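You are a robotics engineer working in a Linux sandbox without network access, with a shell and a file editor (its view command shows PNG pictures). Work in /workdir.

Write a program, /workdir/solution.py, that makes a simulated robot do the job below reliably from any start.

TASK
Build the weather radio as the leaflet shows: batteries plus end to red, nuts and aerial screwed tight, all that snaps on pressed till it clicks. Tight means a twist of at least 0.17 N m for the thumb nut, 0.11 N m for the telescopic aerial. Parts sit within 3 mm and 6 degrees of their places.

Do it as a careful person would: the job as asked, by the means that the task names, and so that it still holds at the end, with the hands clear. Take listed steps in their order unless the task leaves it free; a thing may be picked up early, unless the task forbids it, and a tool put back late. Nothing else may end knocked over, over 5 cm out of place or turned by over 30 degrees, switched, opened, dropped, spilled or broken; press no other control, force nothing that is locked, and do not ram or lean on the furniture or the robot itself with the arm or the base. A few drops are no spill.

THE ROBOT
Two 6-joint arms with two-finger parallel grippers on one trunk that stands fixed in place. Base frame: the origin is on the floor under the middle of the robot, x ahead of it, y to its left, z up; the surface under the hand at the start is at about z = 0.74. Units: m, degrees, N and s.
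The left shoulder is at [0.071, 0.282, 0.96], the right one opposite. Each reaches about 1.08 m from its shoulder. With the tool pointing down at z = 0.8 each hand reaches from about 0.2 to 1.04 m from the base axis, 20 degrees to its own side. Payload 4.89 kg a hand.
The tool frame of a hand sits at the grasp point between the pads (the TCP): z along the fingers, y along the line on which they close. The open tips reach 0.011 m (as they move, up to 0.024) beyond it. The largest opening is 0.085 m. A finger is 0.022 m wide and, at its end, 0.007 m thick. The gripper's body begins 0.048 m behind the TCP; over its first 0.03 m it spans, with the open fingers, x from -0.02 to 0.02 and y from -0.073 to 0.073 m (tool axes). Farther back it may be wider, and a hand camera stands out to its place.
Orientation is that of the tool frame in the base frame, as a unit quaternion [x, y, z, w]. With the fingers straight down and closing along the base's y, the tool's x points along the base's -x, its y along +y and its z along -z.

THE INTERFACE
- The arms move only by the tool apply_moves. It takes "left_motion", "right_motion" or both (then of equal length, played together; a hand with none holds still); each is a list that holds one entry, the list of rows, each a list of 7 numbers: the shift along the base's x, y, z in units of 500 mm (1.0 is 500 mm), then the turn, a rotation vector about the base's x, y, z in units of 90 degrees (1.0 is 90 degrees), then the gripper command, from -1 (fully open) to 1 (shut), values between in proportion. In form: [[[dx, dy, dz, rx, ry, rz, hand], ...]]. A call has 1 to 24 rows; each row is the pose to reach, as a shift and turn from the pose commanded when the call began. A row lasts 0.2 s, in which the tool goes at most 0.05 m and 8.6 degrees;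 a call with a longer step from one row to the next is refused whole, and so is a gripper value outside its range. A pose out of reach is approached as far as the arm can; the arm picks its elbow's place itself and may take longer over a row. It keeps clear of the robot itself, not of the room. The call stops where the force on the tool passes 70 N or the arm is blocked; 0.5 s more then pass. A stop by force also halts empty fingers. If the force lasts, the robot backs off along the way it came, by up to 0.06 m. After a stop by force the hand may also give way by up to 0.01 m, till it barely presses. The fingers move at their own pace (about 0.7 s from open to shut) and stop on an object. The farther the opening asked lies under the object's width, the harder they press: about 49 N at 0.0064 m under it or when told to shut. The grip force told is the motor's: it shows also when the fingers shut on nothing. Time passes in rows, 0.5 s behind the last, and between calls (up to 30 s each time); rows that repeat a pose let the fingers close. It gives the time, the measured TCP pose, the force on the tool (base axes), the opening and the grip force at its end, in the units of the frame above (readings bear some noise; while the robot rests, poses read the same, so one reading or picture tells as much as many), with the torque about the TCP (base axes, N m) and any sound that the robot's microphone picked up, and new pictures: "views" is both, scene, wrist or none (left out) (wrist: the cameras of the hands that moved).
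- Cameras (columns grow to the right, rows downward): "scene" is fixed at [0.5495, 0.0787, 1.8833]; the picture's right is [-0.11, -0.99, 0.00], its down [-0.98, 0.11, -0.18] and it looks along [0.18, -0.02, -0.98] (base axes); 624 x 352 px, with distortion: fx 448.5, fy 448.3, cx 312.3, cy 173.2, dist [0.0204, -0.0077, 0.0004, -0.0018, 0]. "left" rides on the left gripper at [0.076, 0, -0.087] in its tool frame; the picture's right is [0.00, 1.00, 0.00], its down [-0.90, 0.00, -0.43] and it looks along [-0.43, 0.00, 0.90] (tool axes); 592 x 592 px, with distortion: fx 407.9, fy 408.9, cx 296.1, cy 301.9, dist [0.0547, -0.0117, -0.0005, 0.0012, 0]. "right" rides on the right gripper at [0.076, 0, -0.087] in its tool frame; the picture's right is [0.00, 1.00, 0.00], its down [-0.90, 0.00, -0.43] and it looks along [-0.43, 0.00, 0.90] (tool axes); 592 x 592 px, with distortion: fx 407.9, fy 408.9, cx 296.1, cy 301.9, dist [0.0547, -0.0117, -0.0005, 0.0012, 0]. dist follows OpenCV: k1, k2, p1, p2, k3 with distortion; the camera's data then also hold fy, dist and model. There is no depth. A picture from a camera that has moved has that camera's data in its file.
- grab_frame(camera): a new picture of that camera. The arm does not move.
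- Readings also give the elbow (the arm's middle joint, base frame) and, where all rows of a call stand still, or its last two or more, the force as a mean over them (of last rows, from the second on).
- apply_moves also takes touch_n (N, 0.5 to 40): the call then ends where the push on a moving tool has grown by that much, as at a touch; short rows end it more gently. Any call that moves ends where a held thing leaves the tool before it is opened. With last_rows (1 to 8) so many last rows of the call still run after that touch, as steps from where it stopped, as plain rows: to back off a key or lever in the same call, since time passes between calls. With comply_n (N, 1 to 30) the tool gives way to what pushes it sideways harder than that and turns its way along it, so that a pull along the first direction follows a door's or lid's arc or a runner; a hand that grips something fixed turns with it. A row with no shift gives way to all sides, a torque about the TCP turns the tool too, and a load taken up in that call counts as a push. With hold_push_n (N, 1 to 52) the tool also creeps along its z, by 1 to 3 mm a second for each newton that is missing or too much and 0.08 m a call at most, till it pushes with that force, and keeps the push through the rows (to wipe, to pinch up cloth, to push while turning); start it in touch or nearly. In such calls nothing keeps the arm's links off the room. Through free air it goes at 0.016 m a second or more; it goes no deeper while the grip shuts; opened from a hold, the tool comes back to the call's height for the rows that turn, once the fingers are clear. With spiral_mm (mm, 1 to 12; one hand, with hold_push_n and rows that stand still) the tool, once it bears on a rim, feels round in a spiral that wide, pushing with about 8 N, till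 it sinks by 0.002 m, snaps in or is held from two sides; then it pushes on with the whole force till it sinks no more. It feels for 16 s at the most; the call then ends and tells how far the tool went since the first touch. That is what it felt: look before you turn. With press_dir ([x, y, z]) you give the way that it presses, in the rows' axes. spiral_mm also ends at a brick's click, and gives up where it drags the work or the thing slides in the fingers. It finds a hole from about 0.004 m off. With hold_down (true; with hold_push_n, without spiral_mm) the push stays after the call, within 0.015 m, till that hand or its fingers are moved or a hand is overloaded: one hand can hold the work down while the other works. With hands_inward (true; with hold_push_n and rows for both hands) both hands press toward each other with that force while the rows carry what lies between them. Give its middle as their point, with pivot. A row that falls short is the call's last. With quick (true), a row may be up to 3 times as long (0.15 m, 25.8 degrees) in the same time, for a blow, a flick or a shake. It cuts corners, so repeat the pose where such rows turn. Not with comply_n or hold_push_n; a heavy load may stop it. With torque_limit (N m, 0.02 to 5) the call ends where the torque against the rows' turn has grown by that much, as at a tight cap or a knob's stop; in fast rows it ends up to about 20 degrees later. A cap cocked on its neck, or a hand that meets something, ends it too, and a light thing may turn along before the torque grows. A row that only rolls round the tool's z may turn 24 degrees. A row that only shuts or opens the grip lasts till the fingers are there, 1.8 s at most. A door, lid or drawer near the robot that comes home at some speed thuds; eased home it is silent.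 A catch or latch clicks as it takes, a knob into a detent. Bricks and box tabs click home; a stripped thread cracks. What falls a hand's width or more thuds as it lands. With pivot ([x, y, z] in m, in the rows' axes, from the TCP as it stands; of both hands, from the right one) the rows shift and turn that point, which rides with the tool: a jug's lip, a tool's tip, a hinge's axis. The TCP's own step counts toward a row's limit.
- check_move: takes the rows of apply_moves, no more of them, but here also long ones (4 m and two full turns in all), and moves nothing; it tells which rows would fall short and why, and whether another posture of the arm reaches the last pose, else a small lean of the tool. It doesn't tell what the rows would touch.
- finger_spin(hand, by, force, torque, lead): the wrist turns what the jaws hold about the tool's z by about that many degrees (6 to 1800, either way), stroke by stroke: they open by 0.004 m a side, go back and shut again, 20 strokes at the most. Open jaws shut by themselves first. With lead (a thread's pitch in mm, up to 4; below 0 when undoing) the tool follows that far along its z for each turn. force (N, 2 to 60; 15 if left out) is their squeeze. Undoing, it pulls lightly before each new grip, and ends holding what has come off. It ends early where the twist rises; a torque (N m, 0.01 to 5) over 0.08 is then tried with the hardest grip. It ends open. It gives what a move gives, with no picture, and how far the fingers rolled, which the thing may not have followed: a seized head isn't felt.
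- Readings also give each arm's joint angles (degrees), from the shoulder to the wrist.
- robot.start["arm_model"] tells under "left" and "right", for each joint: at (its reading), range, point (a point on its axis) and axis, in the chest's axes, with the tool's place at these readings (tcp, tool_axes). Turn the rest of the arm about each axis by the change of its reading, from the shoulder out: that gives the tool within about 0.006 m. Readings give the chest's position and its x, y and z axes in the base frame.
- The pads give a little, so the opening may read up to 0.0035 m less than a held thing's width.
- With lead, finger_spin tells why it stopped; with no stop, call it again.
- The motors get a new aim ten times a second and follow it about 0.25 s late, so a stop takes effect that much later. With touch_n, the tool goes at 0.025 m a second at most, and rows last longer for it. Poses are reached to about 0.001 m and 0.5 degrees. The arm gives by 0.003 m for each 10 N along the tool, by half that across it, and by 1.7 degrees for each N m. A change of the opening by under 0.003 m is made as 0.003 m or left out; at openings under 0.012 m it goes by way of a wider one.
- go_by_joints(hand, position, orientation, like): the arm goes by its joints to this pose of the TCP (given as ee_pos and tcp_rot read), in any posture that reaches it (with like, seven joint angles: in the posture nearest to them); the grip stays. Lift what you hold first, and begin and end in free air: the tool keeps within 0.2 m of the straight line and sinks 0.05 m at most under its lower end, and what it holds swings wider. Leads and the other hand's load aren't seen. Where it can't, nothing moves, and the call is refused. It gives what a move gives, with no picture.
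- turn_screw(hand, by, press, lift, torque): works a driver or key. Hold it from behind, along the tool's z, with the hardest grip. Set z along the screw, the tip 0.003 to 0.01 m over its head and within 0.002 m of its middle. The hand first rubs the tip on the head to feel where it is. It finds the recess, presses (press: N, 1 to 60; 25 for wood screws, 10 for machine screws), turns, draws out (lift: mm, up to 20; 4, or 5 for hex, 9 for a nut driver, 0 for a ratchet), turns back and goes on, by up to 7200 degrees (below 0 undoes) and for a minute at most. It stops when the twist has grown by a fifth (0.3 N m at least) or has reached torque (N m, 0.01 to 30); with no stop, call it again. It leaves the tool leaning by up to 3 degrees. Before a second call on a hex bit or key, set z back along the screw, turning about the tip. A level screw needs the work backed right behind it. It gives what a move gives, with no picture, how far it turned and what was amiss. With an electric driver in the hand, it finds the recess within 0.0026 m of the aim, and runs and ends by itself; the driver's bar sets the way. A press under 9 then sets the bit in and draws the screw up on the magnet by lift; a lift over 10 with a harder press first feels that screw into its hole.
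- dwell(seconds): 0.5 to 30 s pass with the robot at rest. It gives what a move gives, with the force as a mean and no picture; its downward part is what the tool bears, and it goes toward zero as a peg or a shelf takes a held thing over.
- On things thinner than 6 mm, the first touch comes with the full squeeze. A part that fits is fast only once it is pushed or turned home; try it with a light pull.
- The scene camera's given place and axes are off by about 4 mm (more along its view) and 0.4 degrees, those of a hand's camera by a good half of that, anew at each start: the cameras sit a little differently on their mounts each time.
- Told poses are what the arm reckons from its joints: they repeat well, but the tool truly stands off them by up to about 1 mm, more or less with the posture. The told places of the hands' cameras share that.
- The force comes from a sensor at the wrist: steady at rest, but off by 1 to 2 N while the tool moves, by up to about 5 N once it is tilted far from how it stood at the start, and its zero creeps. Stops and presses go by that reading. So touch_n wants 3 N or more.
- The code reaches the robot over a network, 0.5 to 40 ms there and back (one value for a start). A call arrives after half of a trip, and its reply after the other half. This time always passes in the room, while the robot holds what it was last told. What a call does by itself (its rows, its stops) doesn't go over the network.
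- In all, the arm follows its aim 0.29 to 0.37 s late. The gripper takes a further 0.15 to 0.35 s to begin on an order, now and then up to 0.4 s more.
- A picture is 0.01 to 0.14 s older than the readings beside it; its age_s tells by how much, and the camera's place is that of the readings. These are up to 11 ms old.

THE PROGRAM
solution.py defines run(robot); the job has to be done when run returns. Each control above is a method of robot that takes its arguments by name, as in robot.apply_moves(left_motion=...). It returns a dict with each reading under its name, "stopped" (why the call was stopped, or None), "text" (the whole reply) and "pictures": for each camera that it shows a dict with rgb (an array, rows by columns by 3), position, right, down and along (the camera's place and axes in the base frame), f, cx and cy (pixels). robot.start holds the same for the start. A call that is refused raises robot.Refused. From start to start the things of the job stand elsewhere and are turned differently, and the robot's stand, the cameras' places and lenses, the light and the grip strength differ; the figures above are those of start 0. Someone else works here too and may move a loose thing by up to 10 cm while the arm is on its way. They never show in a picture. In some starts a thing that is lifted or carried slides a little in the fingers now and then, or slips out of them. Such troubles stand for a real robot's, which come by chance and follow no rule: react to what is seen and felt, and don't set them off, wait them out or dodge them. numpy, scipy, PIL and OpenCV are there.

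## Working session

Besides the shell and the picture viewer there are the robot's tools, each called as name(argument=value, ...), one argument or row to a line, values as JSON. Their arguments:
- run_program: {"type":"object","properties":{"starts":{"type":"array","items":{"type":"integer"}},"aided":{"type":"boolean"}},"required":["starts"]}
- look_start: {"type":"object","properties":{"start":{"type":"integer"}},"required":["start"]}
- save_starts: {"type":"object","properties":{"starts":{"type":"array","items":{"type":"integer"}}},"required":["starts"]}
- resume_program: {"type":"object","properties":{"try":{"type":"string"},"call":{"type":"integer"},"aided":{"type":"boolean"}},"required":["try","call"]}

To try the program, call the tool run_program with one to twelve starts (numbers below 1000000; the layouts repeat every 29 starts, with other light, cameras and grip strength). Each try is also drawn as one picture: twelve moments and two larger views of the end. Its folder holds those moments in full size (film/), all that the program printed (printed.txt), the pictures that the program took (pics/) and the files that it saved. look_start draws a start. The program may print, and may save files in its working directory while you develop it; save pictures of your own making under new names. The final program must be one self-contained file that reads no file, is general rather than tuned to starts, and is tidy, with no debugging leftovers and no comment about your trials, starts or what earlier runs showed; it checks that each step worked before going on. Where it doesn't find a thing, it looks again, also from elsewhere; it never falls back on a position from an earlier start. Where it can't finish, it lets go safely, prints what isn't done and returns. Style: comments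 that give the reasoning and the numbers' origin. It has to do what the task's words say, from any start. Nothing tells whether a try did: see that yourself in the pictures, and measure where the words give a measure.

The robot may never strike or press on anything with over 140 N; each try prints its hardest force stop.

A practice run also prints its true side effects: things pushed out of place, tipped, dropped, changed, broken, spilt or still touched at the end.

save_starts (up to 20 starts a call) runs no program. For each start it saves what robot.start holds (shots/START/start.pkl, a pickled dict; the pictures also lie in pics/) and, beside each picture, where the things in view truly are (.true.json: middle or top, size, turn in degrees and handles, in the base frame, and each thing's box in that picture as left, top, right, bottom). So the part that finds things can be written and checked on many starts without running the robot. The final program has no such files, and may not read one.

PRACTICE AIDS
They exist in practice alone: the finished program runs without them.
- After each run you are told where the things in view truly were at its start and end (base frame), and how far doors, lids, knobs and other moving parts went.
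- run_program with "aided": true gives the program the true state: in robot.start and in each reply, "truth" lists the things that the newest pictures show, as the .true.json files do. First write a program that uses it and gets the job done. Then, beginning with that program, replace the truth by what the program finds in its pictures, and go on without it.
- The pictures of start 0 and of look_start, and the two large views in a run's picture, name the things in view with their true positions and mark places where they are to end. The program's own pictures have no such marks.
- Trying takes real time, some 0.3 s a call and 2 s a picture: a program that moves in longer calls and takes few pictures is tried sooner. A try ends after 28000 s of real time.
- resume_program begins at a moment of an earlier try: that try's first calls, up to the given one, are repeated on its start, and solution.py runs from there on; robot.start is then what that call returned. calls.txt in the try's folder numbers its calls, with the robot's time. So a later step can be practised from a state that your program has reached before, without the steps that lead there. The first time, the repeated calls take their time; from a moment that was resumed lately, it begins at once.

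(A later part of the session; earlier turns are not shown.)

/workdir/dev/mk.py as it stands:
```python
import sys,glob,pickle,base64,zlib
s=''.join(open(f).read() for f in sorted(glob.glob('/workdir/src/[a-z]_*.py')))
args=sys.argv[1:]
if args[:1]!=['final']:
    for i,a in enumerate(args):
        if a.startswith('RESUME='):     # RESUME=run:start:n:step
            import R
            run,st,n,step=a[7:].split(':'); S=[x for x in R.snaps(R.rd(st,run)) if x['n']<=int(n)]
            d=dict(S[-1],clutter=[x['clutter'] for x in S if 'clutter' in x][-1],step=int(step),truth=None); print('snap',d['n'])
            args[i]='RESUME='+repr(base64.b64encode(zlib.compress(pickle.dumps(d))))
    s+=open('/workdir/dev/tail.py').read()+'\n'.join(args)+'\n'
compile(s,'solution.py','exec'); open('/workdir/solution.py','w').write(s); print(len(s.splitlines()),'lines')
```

```bash
cd /workdir; head -30 runs/050_start5010/dev.txt | cut -c1-170; cat src/d_parts.py src/e_arm.py; sed -n '1,/^def plan_drag/p' src/i_plan.py
```

```text
[0] RECOVER
[0] RELOCATE
[4]   refit chassis 2 share 0.78 [0.5 -0.1 -0.0][0.0 0.0 0.2] 
[4] SEARCH bulb
[8]   refit cap 2 share 0.82 [-0.1 -0.3 -0.0][-0.0 0.0 0.0] 
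[8]   find bulb 0.24 [0.818 0.181 0.793][-1.0 -0.0 0.0]
[14]   examined bulb 0.56 [0.819 0.179 0.793] up [-1.0 0.0 0.0] 
[14] STEP 15 bulb cpu 8 t 1873
[14]  take bulb l lean 0 w 34 open 38 cost 1.6 at [0.817 0.184 0.813]
[18]   refit bulb 2 share 0.68 [0.7 -0.8 -0.0][-0.0 0.0 6.6] 
[21]     l apply_ {'touch_': 6} at [817.7 183.0 832.8] F [-1.7 -0.6 1.3] tz -0.02 w 0.0376 | touch
[21] Trouble: the fingers met something on their way to the bulb.
[21] RECOVER
[23] STEP 15 bulb cpu 9 t 1895
[23] FREE bulb
[23]  take bulb l lean 0 w 33 open 37 cost 2.0 at [0.816 0.185 0.812]
[27]   refit bulb 2 share 0.69 [-0.2 -0.2 0.0][-0.0 0.0 -0.1] 
[32]   gripped 34.0 F [-0.7 -0.2 1.1]
[33]   sight share 0.67 [-0.1 0.3 -0.0][-0.0 -0.0 0.0] 
[34]  put_down l lean 0 w 33 open 55 cost 1.0 at [0.702 0.116 0.766]
[38]   sight share 0.52 [-0.3 -0.5 1.3][0.2 0.0 -0.5] 
[40]     l apply_ {'touch_': 4} at [701.8 116.6 766.5] F [-0.8 -0.1 1.2] tz 0.02 w 0.034 | touch
[42]  take bulb l lean 45 w 14 open 22 cost 1.9 at [0.692 0.094 0.766]
[46]   refit bulb 2 share 0.76 [-0.8 -0.5 -0.0][-0.0 0.0 0.9] 
[51]   gripped 13.2 F [-1.5 -1.0 -0.1]
[52]   sight share 0.68 [-0.1 0.2 -0.0][0.0 0.0 0.0] 
[53]  insert bulb l lean 45 w 14 open 36 cost 1.3 at [0.762 0.057 0.818]
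[56]   refit chassis 1 share 0.77 [-0.8 -0.3 -0.0][-0.0 0.0 -0.0] 
[59]     l apply_ {'touch_': 4} at [761.7 57.4 820.0] F [-2.5 -0.1 -1.2] tz -0.21 w 0.0132 | touch
[59]   eased z 820.0 F [-0.6 0.6 -1.0]


# ---------------------------------------------------------------------------------------------
# The kit, as measured on close-up pictures. The chassis' x points to its battery bay.
# ---------------------------------------------------------------------------------------------

NUT_STUDS, AERIAL_STUD, LAMP = [(-122, -11), (45, -13)], (-122, 62), (45, -58)
SHAFTS, DYNAMO_AT, CELL_ROWS = [(-95, -46), (-52, -46), (-2, -46)], (20, 36), (-43.2, 0, 43.2)

CHASSIS = Shape(
    box(0, 0, 0, 2, 200, 100, 'black'), box(0, 0, 2, 6, 279, 159, 'orange'), box(64, 0, 6, 41.3, 4, 154, 'orange'),
    *[box(0, s * 78.5, 2, 41.3, 280, 3, 'orange') for s in (-1, 1)],
    *[box(s * 138.5, 0, 2, 41.3, 3, 160, 'orange') for s in (-1, 1)],
    disc(-90, 25, 6, 20, 20, 'black', 16), disc(*LAMP, 6, 42, 9, 'black', 5),
    *[disc(*at, 6, 42, 7, 'black') for at in NUT_STUDS + [AERIAL_STUD]],
    *[disc(*at, 42, 57, 3, 'steel') for at in NUT_STUDS + [AERIAL_STUD]],
    *[disc(x, -46, 6, 18, 8, 'black') for x in (-74, -28)], *[disc(x, -46, 18, 27, 2, 'steel') for x in (-74, -28)],
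    *[box(x, -46, 6, 18, 6, 36, 'black') for x in (-106, 10)],
    *[box(20, 36 + s * 22.75, 6, 12, 49, 3.5, 'black') for s in (-1, 1)],
    *[box(20 + s * 22.75, 36, 6, 12, 3.5, 49, 'black') for s in (-1, 1)],
    *[box(-34.3, y, 6, 21.5, 17, 6, 'black') for y in (8, 60)],
    *[box(-34.3 + s * 7.1, y, 21.5, 30, 2.5, 6, 'black') for y in (8, 60) for s in (-1, 1)],
    *[box(-34.3, y, 6, 29, 9.5, 2.5, 'black') for y in (-1.5, 69.7)],
    *[solid for y in CELL_ROWS for solid in (
        box(102, y, 6, 13.7, 40, 32, 'black'), box(130, y, 6, 34.4, 4, 17.5, 'red'),
        box(73.7, y, 6, 34.4, 4, 17.5, 'black'),
        *[box(102 + a * 17, y + b * 15, 13.7, 25.5, 5.5, 2.5, 'black') for a in (-1, 1) for b in (-1, 1)])],
    spacing=2)
PANEL = Shape(
    box(-38.5, 0, 0, 4, 203, 160, 'cream'), box(-38, 22, 17.5, 28, 11.7, 76.5, 'black'),
    *[box(-38, y, 4, 17.5, 10.3, 9.5, 'black') for y in (-11.5, 55.5)],
    disc(*LAMP, 4, 9.5, 11.5, 'black', 8.5), disc(*LAMP, 4, 4.1, 8.5, 'hole'),
    *[disc(*at, 4, 4.1, 3.4, 'hole') for at in NUT_STUDS], disc(*AERIAL_STUD, 4, 4.1, 4.3, 'hole'),
    *[disc(*at, 4, 4.1, 5.1, 'hole') for at in SHAFTS + [DYNAMO_AT]],
    disc(-90, 25, 4, 4.1, 26, 'hole'), spacing=2)
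BOARD = Shape(
    box(0, 0, 0, 4, 128, 42, 'green'), box(46, 0, 4, 21, 28, 28, 'steel'), box(-25, -14.5, 4, 6, 18, 7, 'black'),
    *[box(x, 0, 4, 21, 18, 18, 'steel') for x in (-47, -4)], *[disc(x, 0, 21, 41, 2.8, 'brass') for x in (-47, -4, 46)],
    *[disc(x, y, 4, 13.7, 3.3, colour)
      for x, y, colour in ((-30, 14, 'blue'), (-20, 14, 'blue'), (25, 14, 'copper'), (16, -14, 'black'))])
SPEAKER = Shape(disc(0, 0, 0, 15, 15, 'black'), disc(0, 0, 15, 22, 19, 'steel'), disc(0, 0, 22, 32.6, 27, 'steel'),
                disc(0, 0, 32.6, 32.8, 24.3, 'black'))
DYNAMO = Shape(box(0, 0, 0, 19.5, 39.8, 39.8, 'blue'), disc(0, 0, 19.5, 30.5, 17, 'steel'),
               disc(0, 0, 30.5, 53, 2.8, 'steel'))
ROD = Shape(disc(0, 0, -32.8, 32.8, 5, 'black'), disc(0, 0, -15.3, 15.3, 7.7, 'copper'))
BATTERY = Shape(disc(0, 0, -25, -24, 12.5, 'chrome'), disc(0, 0, -24, 11.6, 12.8, 'purple'),
                disc(0, 0, 11.6, 22.2, 12.8, 'white'), disc(0, 0, 22.2, 22.6, 10, 'chrome'),
                disc(0, 0, 22.6, 25, 2.8, 'chrome'))
LID = Shape(box(0, 0, 5, 9, 75, 160, 'orange'), box(0, 0, 9, 24, 10, 50, 'orange'),
            *[box(s * 33, 0, 0, 5, 3, 150, 'orange') for s in (-1, 1)])
NUT = Shape(disc(0, 0, 0, 9, 11.5, 'brass'), disc(0, 0, 9, 15.7, 12.4, 'brass'))
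SMALL_KNOB = Shape(disc(0, 0, 0, 9, 10.4, 'black'), disc(0, 0, 9, 16.8, 10.9, 'black'))
TUNING_KNOB = Shape(disc(0, 0, 0, 9, 16.1, 'teal'), disc(0, 0, 9, 16.8, 16.9, 'teal'))
CRANK = Shape(disc(0, 0, 0, 15.7, 10.9, 'black'), disc(0, 0, 15.7, 17, 9.6, 'black'),
              box(17.7, 0, 0, 5.5, 29.5, 11.5, 'black'), disc(27.5, 0, 5.5, 26.4, 5.8, 'yellow'))
BULB = Shape(disc(0, 0, 0, 11.6, 4.6, 'chrome'), disc(0, 0, 11.6, 29.3, 6.8, 'glass'),
             disc(0, 0, 29.3, 31, 5.2, 'glass'), disc(0, 0, 31, 32.7, 3.4, 'glass'), spacing=1)
CAP = Shape(disc(0, 0, 0, 22.5, 14.8, 'red'), disc(0, 0, 22.5, 26, 11, 'red'))
AERIAL = Shape(disc(0, 0, 0, 30, 8.8, 'black'), disc(0, 0, 30, 112, 3.5, 'top'), disc(0, 0, 112, 126.5, 2.6, 'top'),
               disc(0, 0, 126.5, 133.5, 4.3, 'steel'))

STAND = Shape(box(0, 0, 0, 8, 150, 50, 'wood'), disc(19, 0, 8, 20, 9, 'wood', 5.5), disc(19, 0, 8, 8.1, 5.5, 'hole'),
              *[box(x, 0, 8, 24, 6, 20, 'wood') for x in (-65, -13)], spacing=2)
TRAY = Shape(box(0, 0, 0, 4, 152, 75, 'grey'),
             *[box(s * x, 0, 4, 8, 3, 40, 'grey') for x in (10, 41.5, 61.5) for s in (-1, 1)], spacing=2)

# ---------------------------------------------------------------------------------------------
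# The arms
# ---------------------------------------------------------------------------------------------

# Link lengths and offsets, read off robot.start["arm_model"].
UPPER_ARM, FOREARM, WRIST_ASIDE, WRIST_AHEAD, WRIST_TO_TCP = 0.425, 0.392, 0.134, 0.1, 0.242
FULL_OPENING = 0.085
FINGERS_DOWN = spin(Y, 180)
HOVER, LOOK = 0.045, 0.08                     # a part waits so high over its seat; a hand looks from so far back


def tool_turn(heading=0.0, lean=0.0, roll=0.0):
    """Fingers down, swung by lean towards the heading, and rolled about their own axis (degrees)."""
    return spin(Z, heading) @ spin(Y, -lean) @ FINGERS_DOWN @ spin(Z, roll)


def tip_reach(opening):
    """How far the tips lie beyond the TCP: they swing on 57 mm links, from 11 mm open to 24 mm shut."""
    return np.sqrt(0.0572 ** 2 - (opening / 2 - 0.0049) ** 2) - 0.0325


@functools.lru_cache(maxsize=256)
def hand_spheres(opening):
    """The hand as rows (x, y, z, radius) in the tool frame, from its pictures by the other hand."""
    y, tip = opening / 2 / MM, tip_reach(opening) / MM
    finger = [(x, y + 3.5, tip - up, 3.5) for x in (-7.5, -2.5, 2.5, 7.5) for up in np.arange(3.5, 38, 5)]
    finger += [(x, y + 7, tip - up, 6) for x in (-2.5, 2.5) for up in (11, 17, 23, 29, 35)]
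    finger += [(x, y + out, tip - up, 10) for x in (-6, 6) for out, up in ((9, 47), (24, 52))]
    finger += [(x, (y + 24) * (1 - s) + (52 + y / 3) * s, (tip - 52) * (1 - s) - (70 + y / 3) * s, 13)
               for x in (-8, 8) for s in (0.33, 0.66, 1)]
    body = [(0, side, -70, 22) for side in (-22, 0, 22)] + [(0, 0, -up, 43) for up in (125, 165, 205)]
    body += [(80, 0, -103, 26), (52, 0, -118, 12), (-42, 0, -97, 22), (-42, 0, -114, 22)]    # camera, plug
    return np.array(finger + [(x, -y, z, r) for x, y, z, r in finger] + body) * MM


def finger_shape(opening):
    """What of its own hand a camera sees, in the tool frame."""
    y, tip = opening / 2 / MM, tip_reach(opening) / MM
    return Shape(box(0, 0, -100, -49, 32, 80, 'black'), *[solid for s in (-1, 1) for solid in (
        box(0, s * (y + 3.5), tip - 38, tip, 22, 7, 'black'),
        box(0, s * (y + 7), tip - 40, tip - 5, 15, 12, 'black'),
        box(0, s * (y + 16), tip - 58, tip - 37, 30, 34, 'black'),
        box(0, s * (y / 2 + 34), -90, tip - 50, 40, 56, 'black'))], spacing=200)


class Mishap(Exception):
    """A step didn't go as planned; look again and try anew."""


class Arm:
    def __init__(self, robot, side, sounds):
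        self.robot, self.side, self.sounds, self.out = robot, side, sounds, 1 if side == 'left' else -1
        self.base = np.add(robot.start['chest position'], robot.start['arm_model'][side]['point'][0])
        self.mount_error = np.eye(4)
        self.top_colour = None
        self.asked = FULL_OPENING
        self.load = self.hold = self.in_hand = None       # what it holds, how it took that, its pose in the tool frame
        self.first_sight = None                           # how the load looked before it could slide
        self.home = pose((0.45, 0.45 * self.out, 1.05)) @ FINGERS_DOWN         # in front of the top, out of the way
        self.read(robot.start)

    def call(self, control, **arguments):
        try:
            reply = getattr(self.robot, control)(**arguments)
        except self.robot.Refused as refusal:
            raise Mishap(f'the robot refused a move ({refusal})') from None
        self.read(reply)
        return reply

    def read(self, reply):
        side = self.side
        self.T = pose(reply[side + '_ee_pos'], Rotation.from_quat(reply[side + '_tcp_rot']).as_matrix())
        self.force, self.opening = np.array(reply[side + '_force']), reply[side + '_grip_width']
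        self.stopped, self.pictures = reply['stopped'] or '', reply.get('pictures')
        self.sounds += [word for line in reply['text'].splitlines() if line.startswith('heard')
                        for word in re.findall('snap|pop', line)]
        if load := self.load:
            load.T = self.T @ self.in_hand
            if 'left the tool' in self.stopped or self.opening < self.hold.grip.width / 2:
                self.load, load.lost, load.fallen = None, True, True
                raise Mishap(f'the {load.kind.name} slipped out of the fingers')

    def solve(self, T):
        """Joint angles (rad) for tool poses with the elbow up, and the reach to spare (< 0: can't)."""
        x, y, z = T[..., :3, 0], T[..., :3, 1], T[..., :3, 2]
        wrist = T[..., :3, 3] - WRIST_TO_TCP * z - self.base
        heading = np.arctan2(wrist[..., 1], wrist[..., 0]) + self.out * np.arcsin(
            np.minimum(WRIST_ASIDE / np.hypot(wrist[..., 0], wrist[..., 1]), 1))
        ahead = np.stack([np.cos(heading), np.sin(heading), 0 * heading], -1)
        hinge = np.cross(Z, ahead)
        link = unit(np.cross(z, hinge))
        u, v = ((wrist - WRIST_AHEAD * link) * ahead).sum(-1), (wrist - WRIST_AHEAD * link)[..., 2]
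        elbow = np.arccos(np.clip((u * u + v * v - UPPER_ARM ** 2 - FOREARM ** 2) / (2 * UPPER_ARM * FOREARM), -1, 1))
        shoulder = np.arctan2(u, v) - np.arctan2(FOREARM * np.sin(elbow), UPPER_ARM + FOREARM * np.cos(elbow))
        pitch = np.arctan2(link[..., 2], (link * ahead).sum(-1))
        aside = np.arcsin(np.clip((z * hinge).sum(-1), -1, 1))
        roll = np.arctan2(-(y * link).sum(-1), -(x * link).sum(-1))
        # The roll joint ends at 175 degrees, and the wrist is singular when the tool points along the hinges.
        allowed = (np.abs(roll) < np.radians(170)) & (np.abs(aside) < np.radians(65)) & (np.abs(pitch) < 1.6)
        spare = np.where(allowed, UPPER_ARM + FOREARM - np.hypot(u, v), -1.0)
        return np.stack([heading, shoulder, elbow, pitch, aside, roll], -1), spare

    def reaches(self, T, spare=0.003):
        return self.solve(T)[1] > spare

    def posture(self, joints):
        """The tool's pose at these joint angles, and the forearm and wrist as spheres."""
        heading, shoulder, elbow, pitch, aside, roll = joints
        ahead = np.array([np.cos(heading), np.sin(heading), 0])
        hinge = np.array([-ahead[1], ahead[0], 0])
        along = np.sin(shoulder + elbow) * ahead + np.cos(shoulder + elbow) * Z
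        end = self.base + UPPER_ARM * (np.sin(shoulder) * ahead + np.cos(shoulder) * Z) + FOREARM * along
        bend = end - self.out * WRIST_ASIDE * hinge
        link, down = np.cos(pitch) * ahead + np.sin(pitch) * Z, np.sin(pitch) * ahead - np.cos(pitch) * Z
        z = np.sin(aside) * hinge + np.cos(aside) * down
        across = np.cos(aside) * hinge - np.sin(aside) * down
        x, y = -np.cos(roll) * link - np.sin(roll) * across, np.cos(roll) * across - np.sin(roll) * link
        wrist = bend + WRIST_AHEAD * link
        centres = [end - s * along for s in (0, 0.08, 0.16, 0.24)] + [(end + bend) / 2, bend, bend - 0.03 * link, wrist]
        return pose(wrist + WRIST_TO_TCP * z, np.c_[x, y, z]), np.c_[centres, np.full(len(centres), 0.062)]

    def spheres(self, T, opening):
        hand = hand_spheres(opening)
        return np.r_[np.c_[carry(T, hand[:, :3]), hand[:, 3]], self.posture(self.solve(T)[0])[1]]

    def sweep(self, A, B):
        """Tool poses on the straight way in joint space from A to B, within the limits of a row."""
        a, b = self.solve(A)[0], self.solve(B)[0]
        rows = max(1, int(np.abs(b - a).max() / 0.3))
        while True:
            way = [self.posture(a + (b - a) * s)[0] for s in np.linspace(0, 1, rows + 1)]
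            over = max(max(np.linalg.norm(Q[:3, 3] - P[:3, 3]) / 0.045, np.linalg.norm(turn_between(P, Q)) / 8)
                       for P, Q in zip(way, way[1:]))
            if over <= 1:
                return way[1:-1] + [B]
            rows = int(rows * over) + 1

    @staticmethod
    def line(A, B, step=0.04):
        """Tool poses on the straight line from A to B."""
        shift, turn = B[:3, 3] - A[:3, 3], turn_between(A, B)
        rows = int(max(np.linalg.norm(shift) / step, np.linalg.norm(turn) / 8)) + 1
        return [twisted(A, np.r_[shift, np.radians(turn)] * k / rows, A[:3, 3]) for k in range(1, rows + 1)]

    def follow(self, way, **options):
        """Runs through the poses, 24 rows a call; True unless it was stopped."""
        grip = float(np.clip(1 - 2 * self.asked / FULL_OPENING, -1, 1))
        for first in range(0, len(way), 24):
            rows = [[*map(float, (T[:3, 3] - self.T[:3, 3]) / 0.5), *map(float, turn_between(self.T, T) / 90), grip]
                    for T in way[first:first + 24]]
            self.call('apply_moves', **{self.side + '_motion': [rows]}, **options)
            if self.stopped:
                return False
        return True

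    def move(self, T, step=0.04, **options):
        return self.follow(self.line(self.T, T, step), **options)

    def set_fingers(self, opening):
        self.asked = min(opening, FULL_OPENING)
        self.follow([self.T])

    def push(self, force, **options):
        """Bears straight down with a force for a good second."""
        self.follow([self.T] * 6, hold_push_n=force, press_dir=[0, 0, -1], **options)

    def ease(self, rest):
        """Takes back a push that has been added to the force at rest; the arm gives some 2200 N/m."""
        for _ in range(4):
            if self.force[2] - rest[2] < 2:
                break
            self.move(raised(self.T, (self.force[2] - rest[2]) / 2200))

    def let_go(self, opening):
        self.load = None
        self.set_fingers(opening)
        self.move(backed(self.T, LOOK), 0.016)

    def feel(self, T):
        """Goes slowly towards a pose till something is touched; True if it was."""
        return not self.move(T, 0.003, touch_n=4)

    def twirl(self, degrees, torque):
        """Screws what is between the fingers onto its stud, of 1 mm pitch. Returns how far the fingers rolled."""
        reply = self.call('finger_spin', hand=self.side, by=degrees, force=15, torque=torque, lead=1.0)
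        self.asked = self.opening
        return abs(reply['fingers rolled'])


# ---------------------------------------------------------------------------------------------
# Planning grips and ways
# ---------------------------------------------------------------------------------------------

GAPS = {0.022: 0, 0.014: 0.08, 0.008: 0.14, 0.004: 0.5}     # how much wider than a thing to open, at what cost
LIFT, STEEPEST = 0.03, 70                     # a part is first lifted straight up so far; a hand leans so far at most
HANDLING = 1.5                                # the cost of one more pick, in the units of strain()

Hold = collections.namedtuple('Hold', 'cost arm grip tool opening')


def strain(arm, tools, lift, steepest):
    """How awkward tool poses are (inf: the hand can't come to them, or can't lift from them). Fingers straight down
    cost nothing, a lean of 40 degrees costs 1, and so do pads that stand 12 degrees out of level."""
    joints, spare = arm.solve(tools)
    for other in (raised(tools, lift), backed(tools, LOOK)):
        spare = np.minimum(spare, arm.solve(other)[1])
    lean = np.degrees(np.arccos(np.clip(-tools[..., 2, 2], -1, 1)))
    tilt = np.degrees(np.arcsin(np.clip(tools[..., 2, 1], -1, 1)))
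    cost = (lean / 40) ** 2 + (tilt / 12) ** 2 + (joints[..., 5] / 5) ** 4 + 0.3 * np.exp(-np.abs(spare) / 0.008)
    cost += 5 * np.minimum(tools[..., 1, 3] * arm.out, 0) ** 2               # the other arm's side is its own
    return np.where((spare > 0.003) & (lean < steepest) & (np.abs(tilt) < 20), cost, np.inf)


def tightness(bench, arm, thing, T, tool, width, gaps=GAPS):
    """How tight it is for a hand that comes along its fingers and shuts them on a thing at a pose, as a cost
    (inf: there is no room), and how far the fingers are best opened."""
    best = (np.inf, None)
    shut = arm.spheres(tool, width)
    if (shut[:, 2] - shut[:, 3]).min() > TABLE + 0.5 * MM and bench.room(shut, thing).min() > 0.5 * MM:
        for gap, cost in gaps.items():
            opening = min(width + gap, FULL_OPENING)
            if cost < best[0]:
                coming = np.repeat(arm.spheres(tool, opening)[None], 5, 0)
                coming[..., :3] -= np.outer(np.linspace(0, 1, 5) ** 1.5 * LOOK, tool[:3, 2])[:, None]
                room = bench.room(coming, thing).min()
                own = (thing.shape.distance(carry(inverse(T), coming[0, :, :3])) - coming[0, :, 3]).min()
                if min(room, own) > 0.5 * MM:
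                    best = min(best, (cost + 0.6 * max(0, 1 - room / 0.008), opening))
    return best


def best_hold(bench, arm, thing, T, grip, lift=LIFT, steepest=STEEPEST, symmetries=None, gaps=GAPS):
    """The best of the alike ways for an arm to have a grip on a thing at a pose; it costs inf if there is none."""
    tools = T @ (thing.kind.symmetries if symmetries is None else symmetries) @ grip.tool
    costs = strain(arm, tools, lift, steepest) + grip.cost
    for hold in bench.jinxed:                 # what has failed once is likely to fail again
        costs += (hold.arm is arm) * (np.abs((tools - hold.tool) * (1, 1, 1, 30)).max((1, 2)) < 0.2)
    best = Hold(np.inf, arm, grip, None, None)
    for i in np.argsort(costs):
        if costs[i] < best.cost:
            cost, opening = tightness(bench, arm, thing, T, tools[i], grip.width, gaps)
            if costs[i] + cost < best.cost:
                best = Hold(costs[i] + cost, arm, grip, tools[i], opening)
    return best


def plan(bench, arms, thing, goals, spots=(), lift=LIFT, steepest=STEEPEST):
    """The cheapest way to bring a thing to one of the goals, if need be by way of spots where it changes hands
    or grips: a list of (hold to take it, pose to bring it to, hold there), or None. It is a shortest path
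    between poses and grips; only the links on the best path so far are checked for room."""
    poses = [thing.T, *goals, *spots]
    limits = np.array([(LIFT, STEEPEST)] + [(lift, steepest)] * len(goals) + [(LIFT, STEEPEST)] * len(spots))
    ways = list(itertools.product(arms, thing.kind.grips))
    alike = np.array(poses)[:, None] @ thing.kind.symmetries
    costs = np.array([strain(arm, alike @ grip.tool, LIFT, limits[:, 1:]).min(1) + grip.cost for arm, grip in ways]).T
    holds, n = {}, len(poses)
    while goals:
        graph = np.full((n + len(ways),) * 2, np.inf)
        graph[:n, n:] = costs + HANDLING / 2
        total, before = csgraph.dijkstra(csgraph.csgraph_from_dense(graph, null_value=np.inf), directed=False,
                                         indices=0, return_predecessors=True)
        path = [1 + int(total[1:1 + len(goals)].argmin())]
        if total[path[0]] == np.inf:
            return None
        while path[0]:
            path.insert(0, before[path[0]])
        links = [(min(pair), max(pair) - n) for pair in zip(path, path[1:])]
        unchecked = [link for link in links if link not in holds]
        if not unchecked:
            return [(holds[take], poses[put[0]], holds[put]) for take, put in zip(links[::2], links[1::2])]
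        for p, w in unchecked:
            holds[p, w] = best_hold(bench, ways[w][0], thing, poses[p], ways[w][1], *limits[p])
            costs[p, w] = holds[p, w].cost
    return None


def plan_seating(bench, arms, thing, step):
    """Looks for spots only if no single grip does it at a low cost."""
    seat = raised(bench.one('chassis').T @ step.seat, step.above)
    legs = plan(bench, arms, thing, [seat], (), HOVER, step.steepest)
    if legs and legs[0][0].cost + legs[0][2].cost < HANDLING:
        return legs
    return plan(bench, arms, thing, [seat], bench.spots(thing, seat[:3, 3]), HOVER, step.steepest)


def plan_drag(bench, arms, thing):
```

```bash
cd /workdir/dev; python mk.py final; cp ../solution.py final_v2.py; cp -r ../src src_bak10; awk 'length>120' ../solution.py | wc -l; python -m pyflakes ../solution.py 2>&1 | head
```

```text
2137 lines
0
python3.13: No module named pyflakes
```

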